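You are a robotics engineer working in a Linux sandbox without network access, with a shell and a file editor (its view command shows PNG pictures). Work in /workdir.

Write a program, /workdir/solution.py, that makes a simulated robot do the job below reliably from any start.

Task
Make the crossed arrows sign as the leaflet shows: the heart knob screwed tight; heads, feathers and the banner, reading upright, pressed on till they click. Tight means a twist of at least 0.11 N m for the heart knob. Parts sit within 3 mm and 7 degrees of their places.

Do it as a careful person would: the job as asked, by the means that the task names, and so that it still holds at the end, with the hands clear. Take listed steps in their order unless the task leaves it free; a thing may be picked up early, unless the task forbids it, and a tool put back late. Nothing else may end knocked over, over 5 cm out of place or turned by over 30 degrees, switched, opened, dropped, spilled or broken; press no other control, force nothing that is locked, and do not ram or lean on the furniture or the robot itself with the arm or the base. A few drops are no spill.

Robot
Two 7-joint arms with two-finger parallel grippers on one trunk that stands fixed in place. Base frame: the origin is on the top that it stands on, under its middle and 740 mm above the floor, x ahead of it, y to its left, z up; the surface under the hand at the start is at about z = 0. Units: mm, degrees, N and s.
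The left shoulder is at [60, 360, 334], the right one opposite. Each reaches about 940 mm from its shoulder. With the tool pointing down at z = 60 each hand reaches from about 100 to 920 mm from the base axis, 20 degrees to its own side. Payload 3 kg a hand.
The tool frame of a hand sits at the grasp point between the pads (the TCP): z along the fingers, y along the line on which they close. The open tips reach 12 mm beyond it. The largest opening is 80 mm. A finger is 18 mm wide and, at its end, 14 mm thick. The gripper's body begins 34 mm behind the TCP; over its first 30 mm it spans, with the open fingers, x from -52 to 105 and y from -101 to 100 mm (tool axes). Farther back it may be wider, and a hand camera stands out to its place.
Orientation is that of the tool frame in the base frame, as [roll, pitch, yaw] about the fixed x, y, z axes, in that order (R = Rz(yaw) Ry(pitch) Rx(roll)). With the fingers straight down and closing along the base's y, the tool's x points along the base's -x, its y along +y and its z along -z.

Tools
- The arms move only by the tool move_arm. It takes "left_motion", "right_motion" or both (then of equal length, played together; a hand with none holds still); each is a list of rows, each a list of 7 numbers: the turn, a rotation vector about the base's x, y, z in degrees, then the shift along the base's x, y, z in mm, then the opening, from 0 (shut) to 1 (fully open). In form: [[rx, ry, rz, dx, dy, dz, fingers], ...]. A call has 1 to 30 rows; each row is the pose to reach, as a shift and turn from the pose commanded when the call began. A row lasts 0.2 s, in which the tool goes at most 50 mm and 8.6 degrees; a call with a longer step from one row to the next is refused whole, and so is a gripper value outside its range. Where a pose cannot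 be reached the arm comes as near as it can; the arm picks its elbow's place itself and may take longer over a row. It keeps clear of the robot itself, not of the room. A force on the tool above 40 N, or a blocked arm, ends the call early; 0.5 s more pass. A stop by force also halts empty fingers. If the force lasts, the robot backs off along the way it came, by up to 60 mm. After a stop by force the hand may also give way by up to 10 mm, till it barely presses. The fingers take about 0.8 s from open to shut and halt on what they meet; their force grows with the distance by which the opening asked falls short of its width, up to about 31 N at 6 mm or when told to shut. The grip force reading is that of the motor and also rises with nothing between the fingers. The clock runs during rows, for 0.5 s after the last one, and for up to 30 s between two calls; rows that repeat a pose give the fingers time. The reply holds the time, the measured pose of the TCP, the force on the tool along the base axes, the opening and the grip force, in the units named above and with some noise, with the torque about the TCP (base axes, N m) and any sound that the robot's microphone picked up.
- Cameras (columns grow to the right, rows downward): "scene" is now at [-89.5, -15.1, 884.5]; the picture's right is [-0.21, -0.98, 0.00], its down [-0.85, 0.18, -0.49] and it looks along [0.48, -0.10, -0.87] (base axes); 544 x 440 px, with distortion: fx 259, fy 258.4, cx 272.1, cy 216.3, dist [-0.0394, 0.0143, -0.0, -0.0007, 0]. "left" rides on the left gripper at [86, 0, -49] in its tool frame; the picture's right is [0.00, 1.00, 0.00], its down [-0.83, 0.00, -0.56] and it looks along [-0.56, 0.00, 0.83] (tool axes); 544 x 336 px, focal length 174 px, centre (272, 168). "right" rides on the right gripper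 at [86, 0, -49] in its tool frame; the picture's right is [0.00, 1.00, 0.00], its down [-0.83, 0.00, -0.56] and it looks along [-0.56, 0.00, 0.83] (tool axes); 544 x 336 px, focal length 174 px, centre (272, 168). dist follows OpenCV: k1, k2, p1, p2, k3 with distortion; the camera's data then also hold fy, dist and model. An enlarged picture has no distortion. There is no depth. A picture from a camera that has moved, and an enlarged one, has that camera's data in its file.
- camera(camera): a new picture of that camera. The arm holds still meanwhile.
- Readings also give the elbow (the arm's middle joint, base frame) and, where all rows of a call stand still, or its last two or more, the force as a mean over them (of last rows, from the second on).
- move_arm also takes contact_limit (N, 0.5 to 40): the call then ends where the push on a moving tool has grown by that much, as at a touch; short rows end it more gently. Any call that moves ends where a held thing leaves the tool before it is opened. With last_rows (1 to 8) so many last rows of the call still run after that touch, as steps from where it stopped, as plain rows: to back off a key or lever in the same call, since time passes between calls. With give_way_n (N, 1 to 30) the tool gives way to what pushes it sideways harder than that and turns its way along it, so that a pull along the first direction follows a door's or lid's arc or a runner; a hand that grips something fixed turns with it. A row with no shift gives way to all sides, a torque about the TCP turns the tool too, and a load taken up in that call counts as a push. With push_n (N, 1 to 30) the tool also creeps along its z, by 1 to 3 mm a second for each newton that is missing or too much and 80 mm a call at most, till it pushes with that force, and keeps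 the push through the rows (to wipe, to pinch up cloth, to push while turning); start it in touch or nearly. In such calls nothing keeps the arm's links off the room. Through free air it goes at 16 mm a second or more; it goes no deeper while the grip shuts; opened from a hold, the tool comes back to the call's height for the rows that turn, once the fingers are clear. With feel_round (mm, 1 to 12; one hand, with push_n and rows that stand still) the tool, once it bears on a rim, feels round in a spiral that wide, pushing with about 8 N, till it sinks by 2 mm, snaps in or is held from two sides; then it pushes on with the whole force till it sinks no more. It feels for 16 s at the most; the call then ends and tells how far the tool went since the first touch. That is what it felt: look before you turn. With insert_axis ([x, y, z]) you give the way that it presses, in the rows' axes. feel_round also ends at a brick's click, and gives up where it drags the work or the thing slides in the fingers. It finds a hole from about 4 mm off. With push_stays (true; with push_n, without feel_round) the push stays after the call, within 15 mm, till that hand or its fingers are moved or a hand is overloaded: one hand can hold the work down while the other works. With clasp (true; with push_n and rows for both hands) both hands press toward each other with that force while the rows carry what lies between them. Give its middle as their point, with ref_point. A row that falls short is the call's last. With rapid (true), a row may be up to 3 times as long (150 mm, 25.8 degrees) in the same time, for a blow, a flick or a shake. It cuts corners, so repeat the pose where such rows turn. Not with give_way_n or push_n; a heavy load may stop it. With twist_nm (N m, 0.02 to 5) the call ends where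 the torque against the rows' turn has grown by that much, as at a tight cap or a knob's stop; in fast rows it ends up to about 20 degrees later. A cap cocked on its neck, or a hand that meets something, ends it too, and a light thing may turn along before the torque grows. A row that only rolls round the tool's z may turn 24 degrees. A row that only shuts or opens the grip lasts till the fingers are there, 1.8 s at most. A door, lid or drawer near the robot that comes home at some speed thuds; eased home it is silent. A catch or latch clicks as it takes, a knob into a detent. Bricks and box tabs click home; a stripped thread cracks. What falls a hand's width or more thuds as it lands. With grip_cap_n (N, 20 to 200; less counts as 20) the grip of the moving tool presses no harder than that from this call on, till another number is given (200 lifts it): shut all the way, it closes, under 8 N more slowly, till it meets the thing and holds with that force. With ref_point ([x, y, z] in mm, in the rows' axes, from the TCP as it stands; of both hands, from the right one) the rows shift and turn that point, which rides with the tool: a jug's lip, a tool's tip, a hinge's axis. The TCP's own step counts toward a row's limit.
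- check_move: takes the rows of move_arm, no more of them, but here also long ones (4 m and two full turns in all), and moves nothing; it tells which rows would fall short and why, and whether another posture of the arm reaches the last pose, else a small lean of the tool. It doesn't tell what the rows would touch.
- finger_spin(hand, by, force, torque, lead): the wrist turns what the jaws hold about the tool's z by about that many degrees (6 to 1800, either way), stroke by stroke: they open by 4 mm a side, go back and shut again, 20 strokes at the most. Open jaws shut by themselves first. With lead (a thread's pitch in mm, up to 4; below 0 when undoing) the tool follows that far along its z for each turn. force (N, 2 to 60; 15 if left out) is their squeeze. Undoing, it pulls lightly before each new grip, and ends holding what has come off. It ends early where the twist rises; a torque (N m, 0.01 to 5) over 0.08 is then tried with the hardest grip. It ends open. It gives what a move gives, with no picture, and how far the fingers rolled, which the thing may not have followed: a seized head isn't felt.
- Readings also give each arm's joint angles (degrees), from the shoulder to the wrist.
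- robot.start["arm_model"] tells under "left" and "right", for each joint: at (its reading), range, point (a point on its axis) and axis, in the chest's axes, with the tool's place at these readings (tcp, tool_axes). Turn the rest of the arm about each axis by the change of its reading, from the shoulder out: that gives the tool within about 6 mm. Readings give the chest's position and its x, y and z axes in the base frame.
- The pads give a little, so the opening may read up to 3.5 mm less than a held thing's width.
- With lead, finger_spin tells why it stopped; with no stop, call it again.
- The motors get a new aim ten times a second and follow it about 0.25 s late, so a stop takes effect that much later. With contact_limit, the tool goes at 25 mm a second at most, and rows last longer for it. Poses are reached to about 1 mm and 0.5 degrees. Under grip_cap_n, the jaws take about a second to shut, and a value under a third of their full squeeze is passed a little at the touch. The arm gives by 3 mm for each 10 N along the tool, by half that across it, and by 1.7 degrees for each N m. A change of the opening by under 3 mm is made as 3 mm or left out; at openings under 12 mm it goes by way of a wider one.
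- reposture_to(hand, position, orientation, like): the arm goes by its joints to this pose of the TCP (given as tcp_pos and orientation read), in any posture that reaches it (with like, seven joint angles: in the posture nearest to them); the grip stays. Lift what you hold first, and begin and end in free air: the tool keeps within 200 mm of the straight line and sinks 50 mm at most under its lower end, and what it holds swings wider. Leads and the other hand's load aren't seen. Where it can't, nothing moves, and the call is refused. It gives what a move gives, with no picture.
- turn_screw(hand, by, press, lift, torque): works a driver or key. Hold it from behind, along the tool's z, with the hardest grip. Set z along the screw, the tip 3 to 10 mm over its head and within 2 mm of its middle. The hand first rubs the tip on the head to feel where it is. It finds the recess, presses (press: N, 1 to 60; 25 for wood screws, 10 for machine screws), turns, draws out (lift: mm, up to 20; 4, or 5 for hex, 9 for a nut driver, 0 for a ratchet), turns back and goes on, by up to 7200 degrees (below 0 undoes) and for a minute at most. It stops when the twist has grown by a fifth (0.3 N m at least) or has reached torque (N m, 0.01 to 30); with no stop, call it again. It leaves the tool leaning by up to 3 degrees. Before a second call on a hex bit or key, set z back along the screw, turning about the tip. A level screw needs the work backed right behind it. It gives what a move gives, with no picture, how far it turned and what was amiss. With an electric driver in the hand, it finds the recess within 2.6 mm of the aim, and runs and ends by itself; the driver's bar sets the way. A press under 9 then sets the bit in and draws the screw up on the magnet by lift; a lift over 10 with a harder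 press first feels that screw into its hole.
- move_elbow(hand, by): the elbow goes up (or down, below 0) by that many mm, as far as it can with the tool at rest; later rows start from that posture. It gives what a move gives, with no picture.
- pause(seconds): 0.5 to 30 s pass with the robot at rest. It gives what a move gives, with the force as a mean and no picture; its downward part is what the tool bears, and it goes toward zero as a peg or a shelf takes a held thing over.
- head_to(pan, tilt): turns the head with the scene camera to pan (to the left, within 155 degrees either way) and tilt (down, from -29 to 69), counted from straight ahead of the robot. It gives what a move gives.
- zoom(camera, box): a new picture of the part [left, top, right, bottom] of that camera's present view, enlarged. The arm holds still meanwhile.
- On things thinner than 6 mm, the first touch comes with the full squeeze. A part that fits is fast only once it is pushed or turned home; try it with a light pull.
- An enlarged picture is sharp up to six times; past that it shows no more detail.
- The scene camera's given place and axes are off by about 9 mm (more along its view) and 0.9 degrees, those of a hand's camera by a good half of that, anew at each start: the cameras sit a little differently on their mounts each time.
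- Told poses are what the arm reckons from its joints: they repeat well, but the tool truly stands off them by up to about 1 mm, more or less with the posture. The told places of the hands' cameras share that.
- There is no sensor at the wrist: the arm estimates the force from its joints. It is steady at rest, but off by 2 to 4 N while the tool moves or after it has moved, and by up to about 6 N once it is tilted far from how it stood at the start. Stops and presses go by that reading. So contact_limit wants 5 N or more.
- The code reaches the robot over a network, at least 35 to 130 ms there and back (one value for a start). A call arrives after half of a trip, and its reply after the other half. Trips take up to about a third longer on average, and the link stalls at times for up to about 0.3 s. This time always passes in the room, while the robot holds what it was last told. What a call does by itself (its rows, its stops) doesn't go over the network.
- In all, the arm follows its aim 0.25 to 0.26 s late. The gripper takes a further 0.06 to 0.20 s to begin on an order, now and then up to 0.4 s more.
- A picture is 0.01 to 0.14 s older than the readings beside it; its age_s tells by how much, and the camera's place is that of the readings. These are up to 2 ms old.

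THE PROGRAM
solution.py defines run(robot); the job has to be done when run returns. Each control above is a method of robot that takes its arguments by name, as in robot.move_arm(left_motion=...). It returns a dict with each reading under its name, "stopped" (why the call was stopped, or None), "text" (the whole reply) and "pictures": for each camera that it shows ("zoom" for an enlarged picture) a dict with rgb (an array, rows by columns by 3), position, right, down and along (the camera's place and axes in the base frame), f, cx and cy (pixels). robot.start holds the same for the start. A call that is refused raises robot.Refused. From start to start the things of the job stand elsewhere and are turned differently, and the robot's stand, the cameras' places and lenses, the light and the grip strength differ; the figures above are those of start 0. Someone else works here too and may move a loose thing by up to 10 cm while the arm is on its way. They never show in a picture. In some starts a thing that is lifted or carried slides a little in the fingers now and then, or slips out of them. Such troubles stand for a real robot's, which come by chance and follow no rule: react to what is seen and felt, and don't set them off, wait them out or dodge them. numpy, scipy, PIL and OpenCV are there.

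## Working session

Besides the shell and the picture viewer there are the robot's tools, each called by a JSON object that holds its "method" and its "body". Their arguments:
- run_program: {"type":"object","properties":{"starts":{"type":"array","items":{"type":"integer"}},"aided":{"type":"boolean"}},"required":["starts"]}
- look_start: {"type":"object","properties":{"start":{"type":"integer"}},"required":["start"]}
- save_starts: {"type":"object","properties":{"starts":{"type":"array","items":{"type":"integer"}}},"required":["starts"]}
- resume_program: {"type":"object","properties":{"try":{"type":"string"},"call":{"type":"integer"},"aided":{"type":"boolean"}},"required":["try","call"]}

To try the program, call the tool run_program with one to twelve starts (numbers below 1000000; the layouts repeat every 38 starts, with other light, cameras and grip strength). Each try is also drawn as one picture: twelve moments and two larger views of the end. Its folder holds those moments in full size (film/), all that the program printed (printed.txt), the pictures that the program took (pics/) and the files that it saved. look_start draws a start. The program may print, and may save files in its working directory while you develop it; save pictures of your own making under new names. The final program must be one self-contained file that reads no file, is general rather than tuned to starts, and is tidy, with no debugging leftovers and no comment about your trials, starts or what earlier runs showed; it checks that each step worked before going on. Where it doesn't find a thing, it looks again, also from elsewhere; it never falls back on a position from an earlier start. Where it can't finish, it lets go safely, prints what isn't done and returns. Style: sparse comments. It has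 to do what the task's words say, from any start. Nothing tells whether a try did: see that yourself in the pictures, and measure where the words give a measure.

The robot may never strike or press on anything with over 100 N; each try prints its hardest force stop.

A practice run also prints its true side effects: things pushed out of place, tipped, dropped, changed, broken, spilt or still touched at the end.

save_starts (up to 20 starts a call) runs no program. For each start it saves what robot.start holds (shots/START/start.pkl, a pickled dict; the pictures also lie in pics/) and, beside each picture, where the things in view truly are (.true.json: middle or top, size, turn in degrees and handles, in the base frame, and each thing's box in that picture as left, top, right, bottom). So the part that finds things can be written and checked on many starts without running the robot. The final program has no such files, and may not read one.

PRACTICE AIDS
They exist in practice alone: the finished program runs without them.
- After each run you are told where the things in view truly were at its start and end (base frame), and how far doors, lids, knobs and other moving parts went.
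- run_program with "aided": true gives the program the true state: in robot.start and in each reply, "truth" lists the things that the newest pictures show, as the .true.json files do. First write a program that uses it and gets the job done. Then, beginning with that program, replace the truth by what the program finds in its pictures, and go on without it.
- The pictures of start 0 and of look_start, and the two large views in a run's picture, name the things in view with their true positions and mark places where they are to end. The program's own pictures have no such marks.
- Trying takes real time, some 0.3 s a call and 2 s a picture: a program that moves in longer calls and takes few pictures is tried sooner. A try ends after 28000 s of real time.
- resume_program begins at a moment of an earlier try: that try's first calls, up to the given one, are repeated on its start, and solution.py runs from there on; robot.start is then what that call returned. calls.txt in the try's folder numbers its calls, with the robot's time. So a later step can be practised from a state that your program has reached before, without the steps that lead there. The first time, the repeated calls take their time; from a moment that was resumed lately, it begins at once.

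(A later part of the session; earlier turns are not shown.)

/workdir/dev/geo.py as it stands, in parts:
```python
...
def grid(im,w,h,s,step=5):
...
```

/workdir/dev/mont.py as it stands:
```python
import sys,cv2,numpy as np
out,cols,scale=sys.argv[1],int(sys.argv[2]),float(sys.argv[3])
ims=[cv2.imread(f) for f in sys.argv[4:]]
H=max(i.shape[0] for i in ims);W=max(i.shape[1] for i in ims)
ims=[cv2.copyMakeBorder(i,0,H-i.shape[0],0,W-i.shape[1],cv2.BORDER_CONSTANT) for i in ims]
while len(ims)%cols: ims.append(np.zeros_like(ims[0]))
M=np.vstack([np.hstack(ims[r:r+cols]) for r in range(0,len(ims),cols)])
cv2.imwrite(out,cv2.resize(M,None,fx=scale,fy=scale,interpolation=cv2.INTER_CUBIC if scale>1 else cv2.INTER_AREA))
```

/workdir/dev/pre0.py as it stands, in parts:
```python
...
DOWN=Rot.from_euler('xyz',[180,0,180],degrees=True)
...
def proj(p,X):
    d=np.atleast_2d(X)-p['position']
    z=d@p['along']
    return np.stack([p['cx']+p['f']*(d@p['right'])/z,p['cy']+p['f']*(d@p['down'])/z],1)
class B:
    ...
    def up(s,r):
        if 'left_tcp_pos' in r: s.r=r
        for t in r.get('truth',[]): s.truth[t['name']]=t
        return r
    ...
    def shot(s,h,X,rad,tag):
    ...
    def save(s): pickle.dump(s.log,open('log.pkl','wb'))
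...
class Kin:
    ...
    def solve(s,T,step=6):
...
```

```bash
cd /workdir; cat >> dev/pre0.py <<'E'
def TT(p,yaw,tilt=0):
    T=np.eye(4); T[:3,:3]=(Rot.from_euler('z',yaw,degrees=True)*Rot.from_euler('y',tilt,degrees=True)*DOWN).as_matrix(); T[:3,3]=p; return T
def rep(b,K,h,p,yaw,tilt=0,like=None):
    robot=b.robot
    T=TT(p,yaw,tilt); Q=K[h].solve(T,2)
    if not len(Q): print('no ik',p,yaw); return
    if like is None:
        m=np.minimum(Q-K[h].lo,K[h].hi-Q)
        c=(np.maximum(0,20-m)**2).sum(1)*30+(Q[:,[2,4]]**2).sum(1)+.2*((Q-b.r[h+'_joint angles'])**2).sum(1)
    else: c=((Q-like)**2).sum(1)
    q=Q[np.argmin(c)]
    t0=b.r['time_s']
    try:
        r=b.up(robot.reposture_to(hand=h,position=[float(x) for x in p],orientation=[float(x) for x in Rot.from_matrix(T[:3,:3]).as_euler('xyz',degrees=True)],like=[float(x) for x in q]))
        print('REP',h,np.round(p,1),round(yaw,1),'->',r[h+'_joint angles'],r[h+'_tcp_pos'],r[h+'_orientation'],'dt',round(r['time_s']-t0,1),r['stopped'])
        return r
    except robot.Refused as e: print('REFUSED',p,yaw,q,e)
E
cat dev/pre0.py > solution.py; cat >> solution.py <<'E'
def run(robot):
    np.set_printoptions(precision=1,suppress=True,linewidth=150)
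    b=B(robot); K={h:Kin(h,robot.start) for h in ('left','right')}
    rep(b,K,'left',[380,150,300],0)
    rep(b,K,'right',[380,-250,200],0)
    rep(b,K,'left',[380,-20,200],-90,-50)
    b.shot('left',[380,-250,260],130,'hand side')
    rep(b,K,'left',[380,40,200],-90,-50)
    rep(b,K,'right',[380,-250,200],90)
    b.shot('left',[380,-250,260],130,'hand back')
    rep(b,K,'right',[380,-250,200],-90)
    b.shot('left',[380,-250,260],130,'hand front')
    rep(b,K,'right',[160,-700,400],-80)
    rep(b,K,'left',[200,-100,150],-110,-30)
    b.shot('left',[60,-360,80],130,'base')
    rep(b,K,'left',[420,-200,150],-150,-30)
    b.shot('left',[60,-360,80],130,'base')
    rep(b,K,'left',[300,0,200],-180,-20)
    b.shot('left',[0,0,80],160,'mast')
    rep(b,K,'left',[160,700,400],80)
    b.shot('scene',[350,200,0],330,'sc')
    b.shot('scene',[350,-200,0],330,'sc')
    b.save()
E
```

```text
(no output)
```

{"method": "run_program", "body": {"starts": [0]}}

```text
start 0: the program ran to its end; ended at 33 s after 27 calls; force stops 0; side effects: none; picture: runs/007_start0/film.png
truly, at the start (base frame, mm): round sign middle [332.0, -38.0, 21.0], turned -87.0 degrees; white arrow shaft middle [290.0, 140.0, 12.0], turned -166.0 degrees; brown arrow shaft middle [332.0, -218.0, 12.0], turned 2.0 degrees; white arrow head middle [196.0, -312.0, 5.0], turned -54.0 degrees; white arrow feather middle [543.0, 300.0, 5.0], turned -99.0 degrees; brown arrow head middle [256.0, 288.0, 5.0], turned 144.0 degrees; brown arrow feather middle [325.0, -429.0, 5.0], turned 17.0 degrees; heart knob middle [628.0, -403.0, 13.0], turned -134.0 degrees; word banner middle [343.0, -339.0, 5.0], turned 26.0 degrees; leaflet middle [628.0, -63.0, 133.0], turned -90.0 degrees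; light switch rocker middle [734.0, -500.0, 453.0], turned to 7.0 degrees (shut -7.0, open 7.0)
truly, at the end (base frame, mm): round sign middle [332.0, -38.0, 21.0], turned -87.0 degrees; white arrow shaft middle [290.0, 140.0, 12.0], turned -166.0 degrees; brown arrow shaft middle [332.0, -218.0, 12.0], turned 2.0 degrees; white arrow head middle [196.0, -312.0, 5.0], turned -54.0 degrees; white arrow feather middle [543.0, 300.0, 5.0], turned -99.0 degrees; brown arrow head middle [256.0, 288.0, 5.0], turned 144.0 degrees; brown arrow feather middle [325.0, -429.0, 5.0], turned 17.0 degrees; heart knob middle [628.0, -403.0, 13.0], turned -134.0 degrees; word banner middle [343.0, -339.0, 5.0], turned 26.0 degrees; quilt frame middle [358.0, 705.0, 18.0], turned -90.0 degrees
truly, parts that move: light switch rocker turns from -7 (shut) to 7 (open) degrees: 7 at the start, 7 to 7 on the way, 7 at the end
REP left [380 150 300] 0 -> [32.8, -27.0, 0.5, 151.0, 0.3, 55.9, 33.0] [379.9, 149.8, 299.9] [-179.9, 0.0, 179.9] dt 1.7 None
REP right [ 380 -250  200] 0 -> [11.6, -24.3, 8.6, 165.5, 5.4, 38.7, 15.2] [379.8, -249.7, 200.1] [-179.8, 0.0, -180.0] dt 1.6 None
REP left [380 -20 200] -90 -> [-44.3, 43.8, 73.5, 153.5, -40.4, -8.9, -32.6] [380.1, -20.0, 200.3] [179.7, 50.1, 89.9] dt 3.5 None
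REP left [380  40 200] -90 -> [-60.9, 48.9, 79.2, 159.9, -40.4, -2.6, -40.8] [379.8, 40.3, 200.3] [-179.9, 50.2, 90.2] dt 1.5 None
REP right [ 380 -250  200] 90 -> [23.1, -24.1, -4.8, 165.5, -3.1, 38.8, -68.9] [379.8, -249.9, 200.4] [179.9, 0.0, -89.9] dt 2.8 None
REP right [ 380 -250  200] -90 -> [0.2, -25.5, 21.7, 165.3, 14.5, 39.5, 98.5] [379.9, -249.6, 200.0] [179.9, -0.1, 90.1] dt 5.0 None
REP right [ 160 -700  400] -80 -> [-59.6, -38.2, -11.5, 143.4, -7.3, 74.2, 13.6] [159.5, -699.8, 400.3] [179.9, 0.0, 99.7] dt 3.2 None
REP left [ 200 -100  150] -110 -> [-8.6, 25.1, 70.1, 154.0, -18.3, -1.7, -35.8] [199.3, -100.0, 150.0] [-179.9, 30.1, 70.0] dt 2.3 None
REP left [ 420 -200  150] -150 -> [20.6, 42.2, 36.1, 96.4, 7.7, 53.3, -104.8] [420.0, -200.0, 149.7] [-179.9, 30.0, 29.9] dt 2.7 None
REP left [300   0 200] -180 -> [67.0, -1.1, -15.9, 139.7, 18.3, 55.6, -141.1] [300.1, 0.0, 199.3] [-179.9, 19.9, 0.0] dt 2.9 None
REP left [160 700 400] 80 -> [-62.5, -37.8, -9.1, 143.6, -5.8, 73.8, 11.8] [160.0, 699.9, 399.6] [-180.0, 0.1, -100.1] dt 4.9 None
```

```bash
cd /workdir; D=$(ls -d runs/* | tail -1); Z=($(ls $D/pics/*zoom.png)); S=($(ls $D/pics/*scene.png)); python3 dev/mont.py dev/v.png 3 1 ${Z[@]} ${S[-1]}
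```

```text
(no output)
```

View /workdir/dev/v.png

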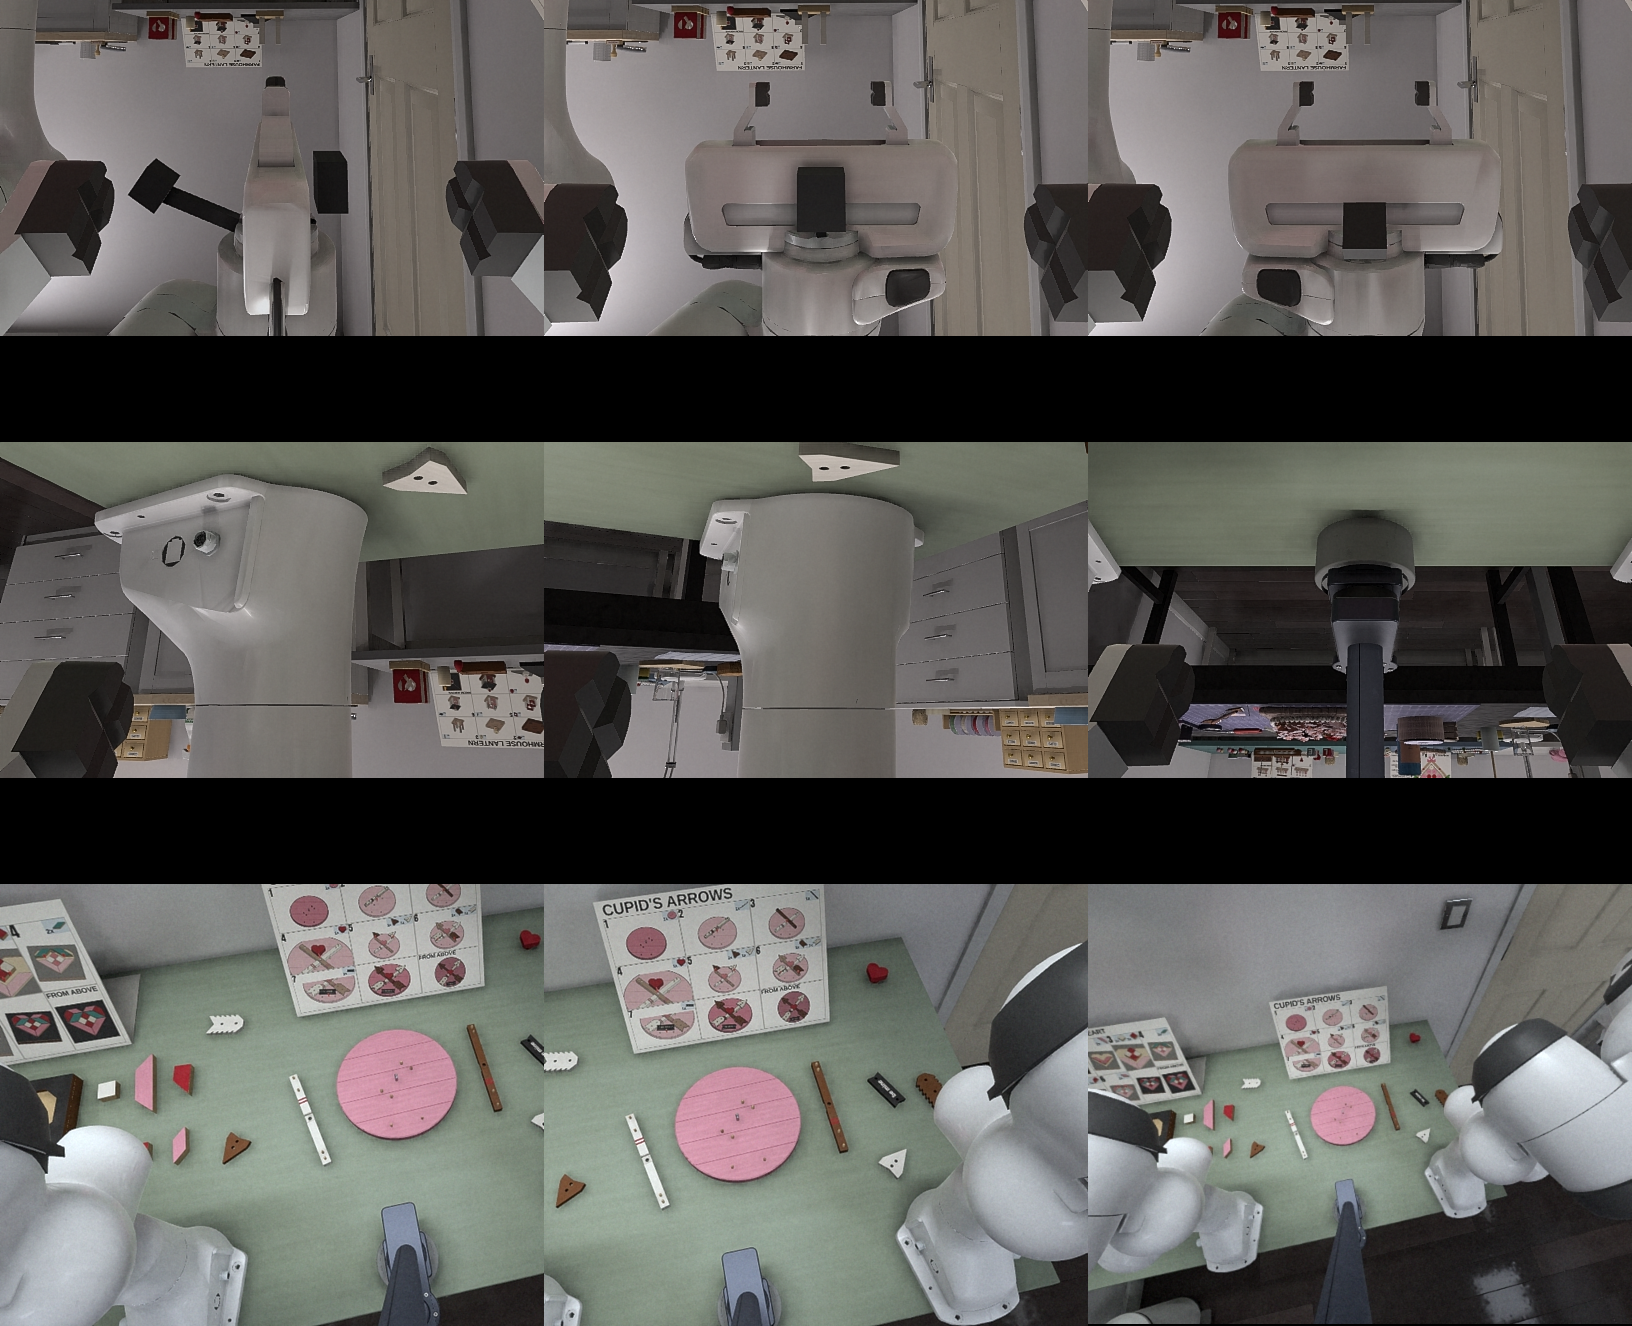

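```bash
cd /workdir; cat > dev/m2.py <<'E'
from geo import *
def plane(p,o,ex,ey,w,h,s):
    u,v=np.meshgrid((np.arange(int(w*s))+.5)/s-w/2, h/2-(np.arange(int(h*s))+.5)/s)
    X=np.array(o,float)+u[...,None]*np.array(ex)+v[...,None]*np.array(ey)
    q=proj(p,X.reshape(-1,3)).reshape(*u.shape,2).astype(np.float32)
    return cv2.remap(p['rgb'],q[...,0],q[...,1],cv2.INTER_CUBIC)
L=pickle.load(open('runs/007_start0/log.pkl','rb'))
g=lambda im:(255*(im/255.)**.6).astype(np.uint8)
A=[plane(L[0]['zoom'],(380,-250,200+70),(-1,0,0),(0,0,1),260,200,2),plane(L[1]['zoom'],(380,-250,270),(-1,0,0),(0,0,1),260,200,2),plane(L[2]['zoom'],(380,-250,270),(-1,0,0),(0,0,1),260,200,2),
 plane(L[3]['zoom'],(60,-360,70),(-.94,.34,0),(0,0,1),260,200,2),plane(L[4]['zoom'],(60,-360,70),(-.5,.866,0),(0,0,1),260,200,2),plane(L[5]['zoom'],(0,0,70),(0,1,0),(0,0,1),260,200,2)]
A=[grid(g(a),260,200,2,10) for a in A]
cv2.imwrite('dev/v.png',np.vstack([np.hstack(A[:3]),np.hstack(A[3:])])[:,:,::-1])
print([l['zoom']['position'] for l in L])
E
python3 dev/m2.py
```

```text
[array([379.3,  72.4, 165.4]), array([379.6, 132.5, 164.9]), array([379.6, 132.5, 164.9]), array([232.8,  -7.4, 148.8]), array([ 504.8, -151.3,  149.1]), array([397. ,  -0.7, 215.9]), array([-89.6, -15.1, 884.5]), array([-89.6, -15.1, 884.5])]
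```

View /workdir/dev/v.png

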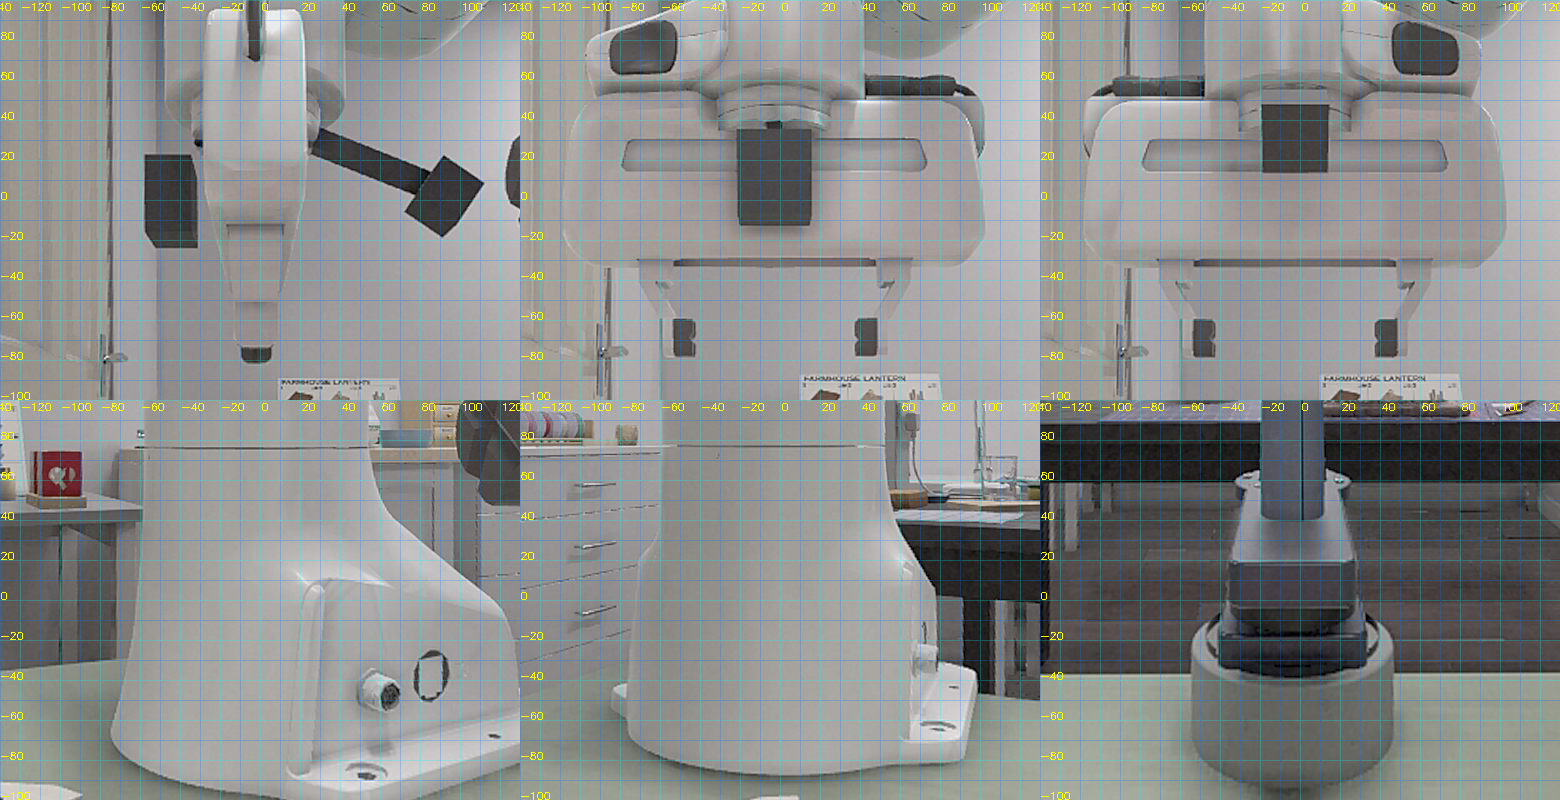

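```bash
cd /workdir
cat >> dev/pre0.py <<'E'
def mv(b,h,d,op,n=None,rv=(0,0,0),hold=0,tag='',**kw):
    d=np.array(d,float); rv=np.array(rv,float)
    n=n or int(max(1,np.ceil(np.linalg.norm(d)/20),np.ceil(np.linalg.norm(rv)/8)))
    rows=[[*(rv*(i+1)/n),*(d*(i+1)/n),op] for i in range(n)]; rows+=[rows[-1]]*hold
    t0=b.r['time_s']
    r=b.up(b.robot.move_arm(**{h+'_motion':[[float(x) for x in q] for q in rows]},**kw))
    show(b,h,r,tag+' mv %s %s %s'%(d,rv if rv.any() else '',kw),t0); return r
KNOWN=('stopped','text','time_s','truth','pictures','chest position','chest axes','head pan, tilt')
def show(b,h,r,tag,t0):
    ex={k:v for k,v in r.items() if k not in KNOWN and not k.startswith(('left_','right_')) and 'joints allow' not in k}
    print(tag,'|',r[h+'_tcp_pos'],r[h+'_orientation'],'F',r[h+'_wrist_force'],'M',r[h+'_moment'],'w',r[h+'_width'],r[h+'_finger_force'],'dt',round(r['time_s']-t0,1),r['stopped'],ex)
def tr(b,*names):
    b.up(b.robot.camera(camera='scene'))
    for n in names: t=b.truth[n]; print('   TRUTH',n,t['centre'],t['yaw'],t['tilt'],t['foot_top_z'],{k:v for k,v in t.items() if k not in('name','centre','yaw','tilt','foot_top_z','size')})
def at(t,x,y,z):
    a=np.radians(t['yaw']); return np.array([t['centre'][0]+x*np.cos(a)-y*np.sin(a),t['centre'][1]+x*np.sin(a)+y*np.cos(a),z])
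def tcp(b,h): return np.array(b.r[h+'_tcp_pos'])
E
cat dev/pre0.py > solution.py; cat >> solution.py <<'E'
def run(robot):
    np.set_printoptions(precision=1,suppress=True,linewidth=150)
    b=B(robot); K={h:Kin(h,robot.start) for h in ('left','right')}
    rep(b,K,'right',[350,-400,250],0)
    for h,o,name,off in (('left','right','white arrow shaft',45),('right','left','brown arrow shaft',135)):
        t=b.truth[name]; yaw=t['yaw']+(180 if h=='left' else 0); sg=b.truth['round sign']
        rep(b,K,h,at(t,20,0,120),yaw)
        rep(b,K,h,at(t,20,0,60),yaw)
        b.shot(h,at(t,20,0,10),50,'hover '+name)
        mv(b,h,[0,0,-40],.5)
        mv(b,h,[0,0,-12],.5,n=6,contact_limit=6,tag='touch')
        mv(b,h,[0,0,14-tcp(b,h)[2]],.5,hold=1)
        mv(b,h,[0,0,0],0,tag='close')
        b.shot(h,tcp(b,h),40,'grasp '+name)
        mv(b,h,[0,0,80],0)
        b.shot(h,tcp(b,h),40,'lift '+name)
        tr(b,name)
        y2=sg['yaw']+off+(180 if h=='left' else 0)
        tt=dict(centre=sg['centre'],yaw=sg['yaw']+off)
        rep(b,K,h,at(tt,20,0,100),y2)
        rep(b,K,h,at(tt,20,0,70),y2)
        b.shot(h,at(tt,0,0,40),60,'over '+name)
        tr(b,name,'round sign')
        mv(b,h,[0,0,-46],0,n=15,contact_limit=6,tag='insert')
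        tr(b,name,'round sign')
        mv(b,h,[0,0,0],0,hold=3,push_n=8,feel_round=3,tag='feel')
        tr(b,name,'round sign')
        b.shot(h,at(tt,0,0,25),60,'in '+name)
        mv(b,h,[0,0,0],.35,tag='open')
        mv(b,h,[0,0,60],.35)
        b.shot(h,at(tt,0,0,25),60,'after '+name)
        tr(b,name,'round sign')
        mv(b,h,[0,0,100],1)
        if h=='left': rep(b,K,h,[380,250,250],0)
    h='right'; t=b.truth['heart knob']
    rep(b,K,h,[500,-400,200],0)
    yaw=t['yaw']+135
    rep(b,K,h,at(t,0,0,100),yaw)
    b.shot(h,at(t,0,0,20),30,'hover knob')
    c=at(t,4,4,100)
    rep(b,K,h,c,yaw)
    mv(b,h,[0,0,-74],1)
    mv(b,h,[0,0,0],0,tag='close')
    mv(b,h,[0,0,80],0)
    b.shot(h,tcp(b,h),30,'lift knob')
    tr(b,'heart knob')
    rep(b,K,h,[450,-400,200],0)
    rep(b,K,h,[380,-200,300],90,-80)
    rep(b,K,'left',[380,-60,330],-90,-50)
    b.shot('left',tcp(b,h),30,'under knob')
    rep(b,K,h,[380,-200,300],90,0)
    b.shot('left',tcp(b,h),30,'side knob')
    rep(b,K,h,[380,-200,300],0,0)
    b.shot('left',tcp(b,h),30,'side knob')
    rep(b,K,'left',[380,250,250],0)
    rep(b,K,h,[340,-60,150],0,0)
    b.save()
E
```

```text
(no output)
```

{"method": "run_program", "body": {"starts": [0], "aided": true}}

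```text
start 0: the program ran to its end; ended at 89 s after 88 calls; force stops 1, the hardest at 40 N; side effects: ca knob is still touched; picture: runs/008_start0/film.png
truly, at the start (base frame, mm): round sign middle [332.0, -38.0, 21.0], turned -87.0 degrees; white arrow shaft middle [290.0, 140.0, 12.0], turned -166.0 degrees; brown arrow shaft middle [332.0, -218.0, 12.0], turned 2.0 degrees; white arrow head middle [196.0, -312.0, 5.0], turned -54.0 degrees; white arrow feather middle [543.0, 300.0, 5.0], turned -99.0 degrees; brown arrow head middle [256.0, 288.0, 5.0], turned 144.0 degrees; brown arrow feather middle [325.0, -429.0, 5.0], turned 17.0 degrees; heart knob middle [628.0, -403.0, 13.0], turned -134.0 degrees; word banner middle [343.0, -339.0, 5.0], turned 26.0 degrees; leaflet middle [628.0, -63.0, 133.0], turned -90.0 degrees; light switch rocker middle [734.0, -500.0, 453.0], turned to 7.0 degrees (shut -7.0, open 7.0)
truly, at the end (base frame, mm): round sign middle [329.0, -39.0, 21.0], turned -87.0 degrees; white arrow shaft middle [329.0, -39.0, 30.0], turned -42.0 degrees; brown arrow shaft middle [329.0, -40.0, 30.0], turned 48.0 degrees; white arrow head middle [196.0, -312.0, 5.0], turned -54.0 degrees; white arrow feather middle [543.0, 300.0, 5.0], turned -99.0 degrees; brown arrow head middle [256.0, 288.0, 5.0], turned 144.0 degrees; brown arrow feather middle [325.0, -429.0, 5.0], turned 17.0 degrees; heart knob middle [339.0, -53.0, 137.0], turned -135.0 degrees; word banner middle [343.0, -339.0, 5.0], turned 26.0 degrees; red short wedge block middle [421.0, 383.0, 9.0], turned -3.0 degrees; leaflet middle [628.0, -63.0, 133.0], turned -90.0 degrees; pink slim slant block middle [283.0, 381.0, 9.0], turned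 4.0 degrees; pink long wedge block middle [428.0, 456.0, 9.0], turned 4.0 degrees; red square block middle [283.0, 454.0, 9.0], turned -178.0 degrees; white square block middle [428.0, 527.0, 9.0], turned -176.0 degrees; teal wide slant block middle [283.0, 527.0, 9.0], turned -176.0 degrees
truly, parts that move: light switch rocker turns from -7 (shut) to 7 (open) degrees: 7 at the start, 7 to 7 on the way, 7 at the end
[0.6, -0.1, 1.1] M [0.13, 0.13, 0.1] w 28.2 0.0 dt 1.6 None {'stops so far': '1, the hardest at 40 N'}
 mv [ 0.  0. 60.]  {} | [342.7, -25.1, 92.3] [180.0, 0.1, -132.2] F [0.9, -1.2, -0.5] M [0.12, 0.04, 0.12] w 28.2 0.0 dt 1.2 None {'stops so far': '1, the hardest at 40 N'}
   TRUTH brown arrow shaft [329.0, -40.0, 30.0] 48.0 0 [18.0, 41.0] {}
   TRUTH round sign [329.0, -39.0, 21.0] -87.0 0 [0.0, 41.0] {}
 mv [  0.   0. 100.]  {} | [342.2, -25.2, 191.9] [-180.0, 0.3, -132.1] F [-0.1, -0.3, -1.0] M [-0.08, 0.16, -0.04] w 80.0 0.0 dt 2.0 None {'stops so far': '1, the hardest at 40 N'}
REP right [ 500 -400  200] 0 -> [0.1, -5.7, -5.4, 147.2, -0.8, 38.6, -4.7] [500.0, -400.0, 200.1] [179.9, -0.2, -180.0] dt 2.5 None
REP right [ 628. -403.  100.] 1.0 -> [-4.6, 24.5, 0.2, 123.1, -0.5, 32.3, -5.0] [628.2, -403.5, 100.4] [-179.8, 0.1, -178.9] dt 1.6 None
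REP right [ 628.1 -408.7  100. ] 1.0 -> [-5.1, 24.6, 0.2, 123.1, -0.4, 32.1, -5.7] [628.1, -408.6, 100.0] [-179.8, 0.1, -178.9] dt 1.2 None
 mv [  0.   0. -74.]  {} | [628.5, -408.6, 26.3] [-179.8, 0.1, -178.9] F [0.2, -0.4, 0.2] M [0.03, 0.08, 0.15] w 80.0 0.0 dt 1.5 None {'stops so far': '1, the hardest at 40 N'}
close mv [0. 0. 0.]  {} | [628.3, -408.5, 26.2] [-179.8, 0.1, -178.9] F [0.4, -0.5, 0.3] M [0.06, 0.1, 0.13] w 42.5 31.2 dt 1.7 None {'stops so far': '1, the hardest at 40 N'}
 mv [ 0.  0. 80.]  {} | [627.8, -408.5, 105.7] [-179.8, 0.1, -178.9] F [0.7, -0.8, 0.1] M [0.03, 0.11, 0.01] w 42.5 31.0 dt 1.4 None {'stops so far': '1, the hardest at 40 N'}
   TRUTH heart knob [628.0, -402.0, 93.0] -134.0 1 [79.0, 106.0] {}
REP right [ 450 -400  200] 0 -> [-5.0, -13.9, -0.9, 156.3, -0.3, 37.7, -5.7] [450.0, -400.0, 200.2] [-180.0, 0.0, -180.0] dt 2.3 None
REFUSED [380, -200, 300] 90 [  17.7  -22.1  -23.8  162.9   74.7   78.1 -141. ] it found no way there; nothing moved
REP left [380 -60 330] -90 -> [45.6, -12.4, 3.7, 142.1, 76.6, 31.5, -102.7] [380.1, -59.8, 329.8] [-179.7, 49.8, 90.3] dt 3.6 None
REP right [ 380 -200  300] 90 -> [26.4, -32.1, 0.1, 154.9, 0.3, 57.1, -63.5] [380.1, -199.8, 299.9] [-180.0, 0.2, -90.2] dt 2.5 None
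REP right [ 380 -200  300] 0 -> [22.8, -32.0, 3.7, 154.8, 2.4, 57.3, 24.4] [380.4, -199.8, 299.8] [-180.0, -0.1, -179.7] dt 3.1 None
REP left [380 250 250] 0 -> [8.3, -32.0, 11.5, 162.3, 8.1, 49.2, 12.9] [379.8, 250.0, 250.2] [-179.9, 0.2, -179.9] dt 3.8 None
REP right [340 -60 150] 0 -> [44.0, -3.0, 3.1, 154.3, 0.4, 28.8, 46.4] [340.0, -59.9, 149.7] [-180.0, -0.1, -179.7] dt 1.6 None
```

```bash
cd /workdir; D=$(ls -d runs/* | tail -1); grep -v ^REP $D/printed.txt | cut -c1-420 | head -42; Z=($(ls $D/pics/*zoom.png)); python3 dev/mont.py dev/v.png 4 .75 ${Z[@]}
```

```text
 mv [  0.   0. -40.]  {} | [271.1, 134.9, 19.7] [179.8, -0.1, -165.9] F [0.1, 1.1, 0.4] M [0.01, 0.02, 0.09] w 40.0 0.2 dt 1.2 None {}
touch mv [  0.   0. -12.]  {'contact_limit': 6} | [270.5, 134.6, 12.5] [179.9, 0.0, -165.9] F [-0.3, 1.4, 0.0] M [-0.1, -0.08, 0.09] w 40.0 0.1 dt 1.8 stopped in row 6 (left hand): the force on the tool changed by as much as was asked; the commanded pose now lies on the row's line, as far along as the tool got {'stopped in row 6 (left hand)': "the force on the tool changed by as much as was asked; the commanded pose 
 mv [0.  0.  1.5]  {} | [270.4, 135.1, 14.2] [179.8, -0.1, -165.9] F [-0.3, 1.3, -0.4] M [-0.07, -0.04, 0.1] w 40.0 0.0 dt 1.0 None {}
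close mv [0. 0. 0.]  {} | [270.4, 135.1, 14.2] [179.8, -0.1, -165.9] F [-0.3, 1.3, -0.4] M [-0.06, -0.04, 0.1] w 15.2 30.3 dt 1.3 None {}
 mv [ 0.  0. 80.]  {} | [269.8, 135.4, 93.2] [179.8, -0.1, -165.9] F [1.3, 1.3, -0.3] M [0.0, 0.02, 0.07] w 15.2 31.2 dt 1.6 None {}
   TRUTH white arrow shaft [290.0, 140.0, 91.0] -166.0 0 [80.0, 103.0] {}
   TRUTH white arrow shaft [332.0, -38.0, 67.0] -42.0 0 [56.0, 79.0] {}
   TRUTH round sign [332.0, -38.0, 21.0] -87.0 0 [0.0, 41.0] {}
insert mv [  0.   0. -46.]  {'contact_limit': 6} | [347.1, -51.8, 45.9] [-180.0, 0.0, -42.2] F [-0.2, 1.4, 0.8] M [-0.15, 0.03, 0.11] w 15.2 30.8 dt 3.0 stopped in row 10 (left hand): the force on the tool changed by as much as was asked; the commanded pose now lies on the row's line, as far along as the tool got {'stopped in row 10 (left hand)': "the force on the tool changed by as much as was asked; the commanded p
   TRUTH white arrow shaft [332.0, -39.0, 44.0] -42.0 1 [31.0, 56.0] {}
   TRUTH round sign [332.0, -38.0, 21.0] -87.0 0 [0.0, 41.0] {}
feel mv [0. 0. 0.]  {'push_n': 8, 'feel_round': 3} | [344.2, -52.0, 32.1] [179.9, -0.3, -42.2] F [2.4, 2.3, 0.3] M [-0.19, 0.36, 0.02] w 15.2 31.0 dt 4.9 stopped in row 4 (left hand): it sank and bears again, or is held from two sides; the commanded pose is now the measured one {'the left tool went since the first touch': [-2.7, -0.1, -13.7], 'stopped in row 4 (left hand)': 'it sank and bears again, or is held from t
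   TRUTH white arrow shaft [330.0, -39.0, 30.0] -42.0 1 [18.0, 41.0] {}
   TRUTH round sign [329.0, -38.0, 21.0] -87.0 0 [0.0, 41.0] {}
open mv [0. 0. 0.]  {} | [344.3, -52.0, 32.0] [179.9, -0.3, -42.2] F [2.5, 2.1, 0.5] M [-0.12, 0.39, 0.05] w 28.2 0.0 dt 1.6 None {}
 mv [ 0.  0. 60.]  {} | [344.7, -51.8, 92.5] [179.9, -0.4, -42.2] F [0.2, 0.6, 1.4] M [-0.1, -0.01, -0.01] w 28.2 0.1 dt 1.3 None {}
   TRUTH white arrow shaft [329.0, -39.0, 30.0] -42.0 0 [18.0, 41.0] {}
   TRUTH round sign [329.0, -38.0, 21.0] -87.0 0 [0.0, 41.0] {}
 mv [  0.   0. 100.]  {} | [344.4, -51.7, 192.3] [179.9, -0.3, -42.2] F [-0.1, 0.5, 0.4] M [0.09, -0.05, 0.07] w 79.8 0.0 dt 2.0 None {}
 mv [  0.   0. -40.]  {} | [352.3, -217.0, 20.0] [-180.0, -0.2, -178.1] F [-1.3, 0.4, 0.2] M [0.06, -0.1, 0.11] w 40.0 0.0 dt 1.3 None {}
touch mv [  0.   0. -12.]  {'contact_limit': 6} | [351.8, -217.3, 12.2] [-180.0, -0.2, -178.2] F [1.0, -0.8, -1.4] M [0.08, 0.08, 0.04] w 40.0 0.0 dt 1.8 stopped in row 6 (right hand): the force on the tool passed its limit at 40 N (the readings are from after the stop); the commanded pose is now the measured one {'stops so far': '1, the hardest at 40 N', 'stopped in row 6 (right hand)': 'the force on the tool passed
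 mv [0.  0.  1.8]  {} | [351.8, -217.1, 14.3] [-180.0, -0.2, -178.2] F [0.0, -0.3, 0.7] M [-0.01, 0.01, 0.01] w 40.0 0.1 dt 1.0 None {'stops so far': '1, the hardest at 40 N'}
close mv [0. 0. 0.]  {} | [351.9, -217.1, 14.2] [-180.0, -0.2, -178.2] F [-0.3, -0.6, 0.1] M [0.02, -0.04, 0.03] w 15.2 30.8 dt 1.2 None {'stops so far': '1, the hardest at 40 N'}
 mv [ 0.  0. 80.]  {} | [351.7, -217.1, 94.0] [-180.0, -0.2, -178.2] F [0.6, -1.8, -1.1] M [0.3, 0.16, 0.02] w 15.2 30.7 dt 1.7 None {'stops so far': '1, the hardest at 40 N'}
   TRUTH brown arrow shaft [332.0, -218.0, 92.0] 2.0 0 [80.0, 103.0] {}
   TRUTH brown arrow shaft [329.0, -37.0, 67.0] 48.0 0 [56.0, 79.0] {}
   TRUTH round sign [329.0, -38.0, 21.0] -87.0 0 [0.0, 41.0] {}
insert mv [  0.   0. -46.]  {'contact_limit': 6} | [342.1, -23.4, 38.8] [-180.0, -0.3, -132.1] F [0.5, -0.1, 0.2] M [0.06, -0.01, 0.1] w 15.2 31.3 dt 3.4 stopped in row 12 (right hand): the force on the tool changed by as much as was asked; the commanded pose now lies on the row's line, as far along as the tool got {'stops so far': '1, the hardest at 40 N', 'stopped in row 12 (right hand)': "the force on the tool cha
   TRUTH brown arrow shaft [328.0, -38.0, 36.0] 48.0 0 [24.0, 49.0] {}
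   TRUTH round sign [329.0, -38.0, 21.0] -87.0 0 [0.0, 41.0] {}
feel mv [0. 0. 0.]  {'push_n': 8, 'feel_round': 3} | [342.8, -25.2, 32.1] [-180.0, 0.1, -132.1] F [-0.1, -0.7, 0.8] M [0.22, 0.03, 0.13] w 15.2 31.4 dt 3.8 stopped in row 4 (right hand): it sank and bears again, or is held from two sides; the commanded pose is now the measured one {'the right tool went since the first touch': [0.5, -1.9, -6.7], 'stops so far': '1, the hardest at 40 N', 'stopped in row 4 (right hand)'
   TRUTH brown arrow shaft [329.0, -40.0, 30.0] 48.0 0 [18.0, 41.0] {}
   TRUTH round sign [329.0, -39.0, 21.0] -87.0 0 [0.0, 41.0] {}
open mv [0. 0. 0.]  {} | [342.9, -25.2, 32.0] [-180.0, 0.1, -132.1] F [0.6, -0.1, 1.1] M [0.13, 0.13, 0.1] w 28.2 0.0 dt 1.6 None {'stops so far': '1, the hardest at 40 N'}
 mv [ 0.  0. 60.]  {} | [342.7, -25.1, 92.3] [180.0, 0.1, -132.2] F [0.9, -1.2, -0.5] M [0.12, 0.04, 0.12] w 28.2 0.0 dt 1.2 None {'stops so far': '1, the hardest at 40 N'}
   TRUTH brown arrow shaft [329.0, -40.0, 30.0] 48.0 0 [18.0, 41.0] {}
   TRUTH round sign [329.0, -39.0, 21.0] -87.0 0 [0.0, 41.0] {}
 mv [  0.   0. 100.]  {} | [342.2, -25.2, 191.9] [-180.0, 0.3, -132.1] F [-0.1, -0.3, -1.0] M [-0.08, 0.16, -0.04] w 80.0 0.0 dt 2.0 None {'stops so far': '1, the hardest at 40 N'}
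 mv [  0.   0. -74.]  {} | [628.5, -408.6, 26.3] [-179.8, 0.1, -178.9] F [0.2, -0.4, 0.2] M [0.03, 0.08, 0.15] w 80.0 0.0 dt 1.5 None {'stops so far': '1, the hardest at 40 N'}
close mv [0. 0. 0.]  {} | [628.3, -408.5, 26.2] [-179.8, 0.1, -178.9] F [0.4, -0.5, 0.3] M [0.06, 0.1, 0.13] w 42.5 31.2 dt 1.7 None {'stops so far': '1, the hardest at 40 N'}
 mv [ 0.  0. 80.]  {} | [627.8, -408.5, 105.7] [-179.8, 0.1, -178.9] F [0.7, -0.8, 0.1] M [0.03, 0.11, 0.01] w 42.5 31.0 dt 1.4 None {'stops so far': '1, the hardest at 40 N'}
   TRUTH heart knob [628.0, -402.0, 93.0] -134.0 1 [79.0, 106.0] {}
```

View /workdir/dev/v.png

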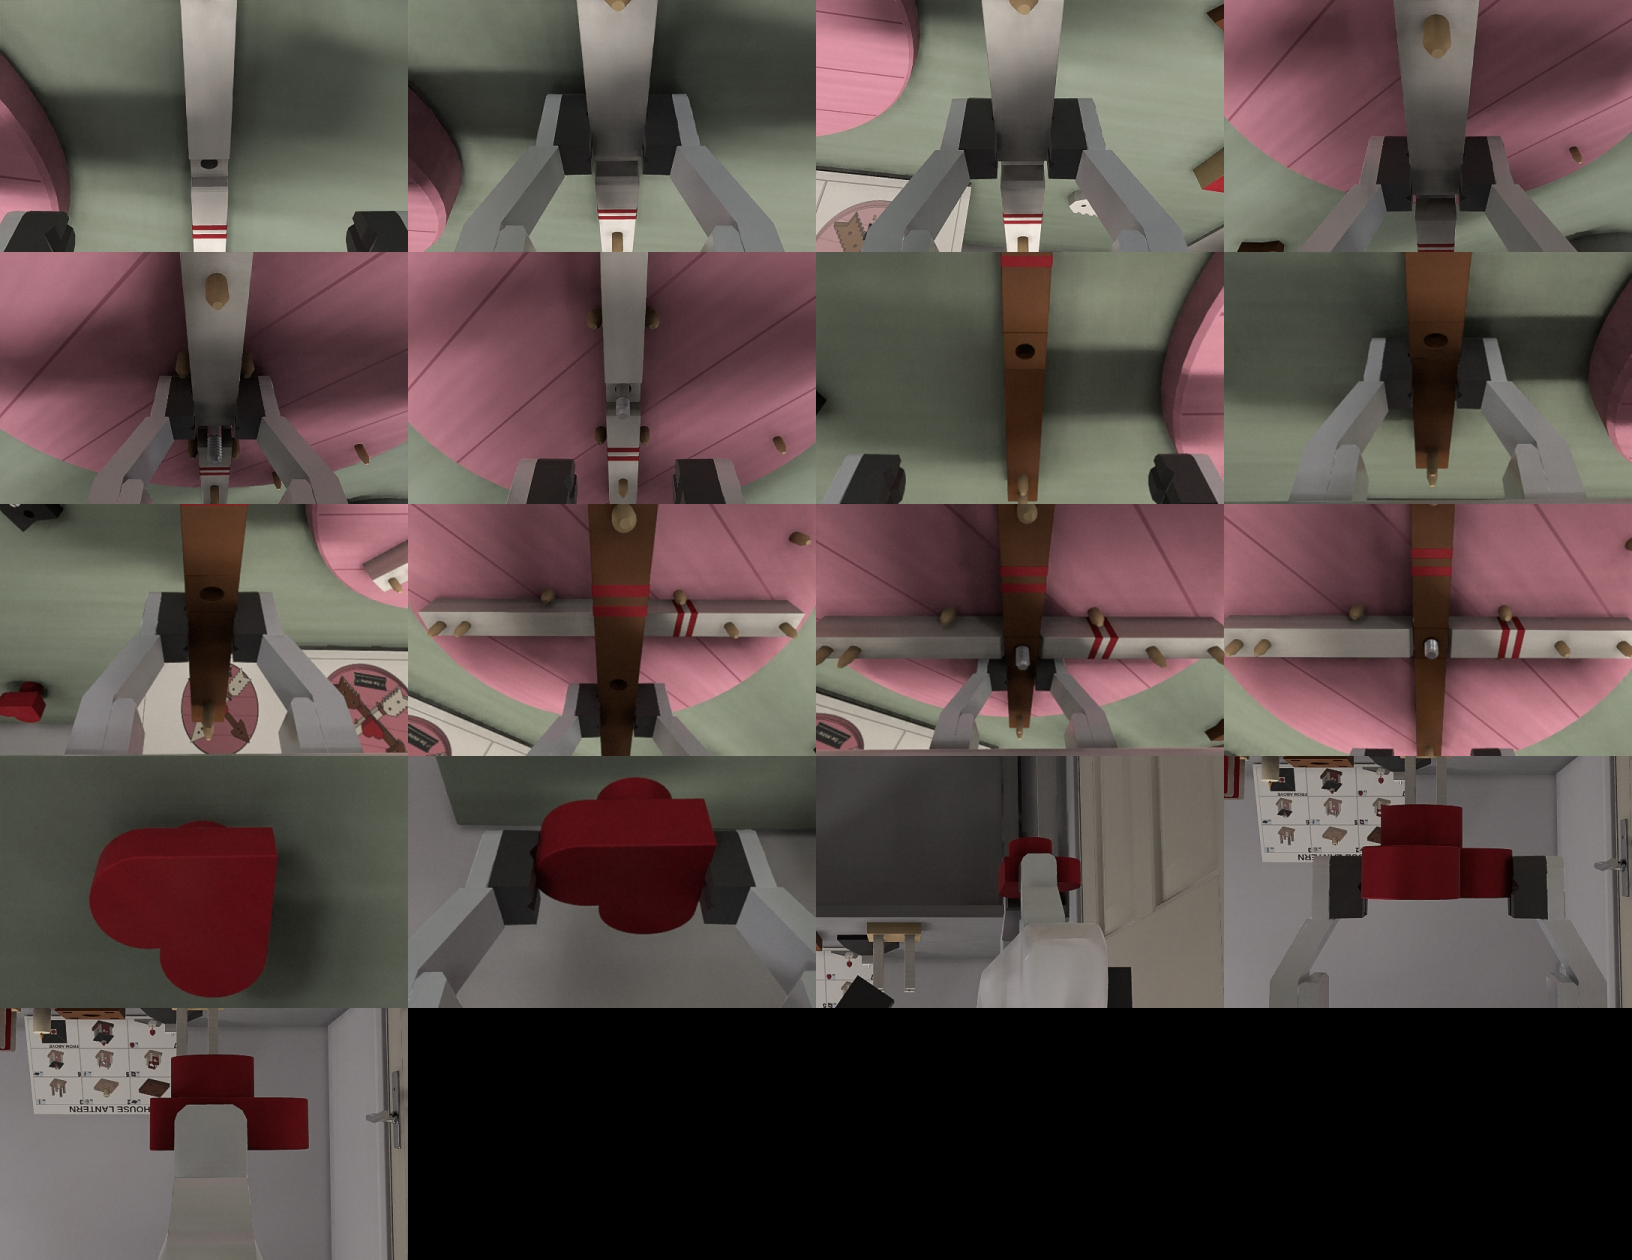

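```bash
cd /workdir; sed -i "s/'joints allow' not in k}/'joints allow' not in k and not k.startswith('stop')}/; s/r\['stopped'\],ex)/(r['stopped'] or '')[:110],ex)/" dev/pre0.py; cat dev/pre0.py > solution.py; cat >> solution.py <<'E'
def run(robot):
    np.set_printoptions(precision=1,suppress=True,linewidth=150)
    b=B(robot); h='right'
    print(robot.start.keys())
    ax=np.array([329.,-39.5,0])
    mv(b,h,np.array([329.3,-44.5,85])-tcp(b,h),0,hold=1)
    b.shot(h,[329,-39,50],35,'over')
    tr(b,'heart knob','round sign')
    mv(b,h,[0,0,-14],0)
    mv(b,h,[0,0,-12],0,n=12,contact_limit=5,tag='touch')
    tr(b,'heart knob','round sign')
    b.shot(h,[329,-39,50],35,'on')
    mv(b,h,[0,0,0],0,hold=4,push_n=5)
    tr(b,'heart knob','round sign')
    for k in range(8):
        ref=ax-tcp(b,h); ref[2]=0
        if k%2==0 and k:
            mv(b,h,[0,0,0],.8); mv(b,h,[0,0,25],.8)
            mv(b,h,[0,0,0],.8,rv=(0,0,90),n=11)
            mv(b,h,[0,0,0],.8,rv=(0,0,90),n=11,hold=1)
            mv(b,h,[0,0,-25],.8,hold=1); mv(b,h,[0,0,0],0)
            tr(b,'heart knob','round sign')
        r=mv(b,h,[0,0,0],0,rv=(0,0,-90),n=12,push_n=5,ref_point=[float(x) for x in ref],twist_nm=.2)
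        tr(b,'heart knob','round sign','white arrow shaft')
        if r['stopped']: print(r['text']); break
    b.shot(h,[329,-39,50],35,'end')
    b.save()
E
```

```text
(no output)
```

{"method": "resume_program", "body": {"try": "runs/008_start0", "call": 88, "aided": true}}

```text
refused: call: 1 to 87 in that try
```

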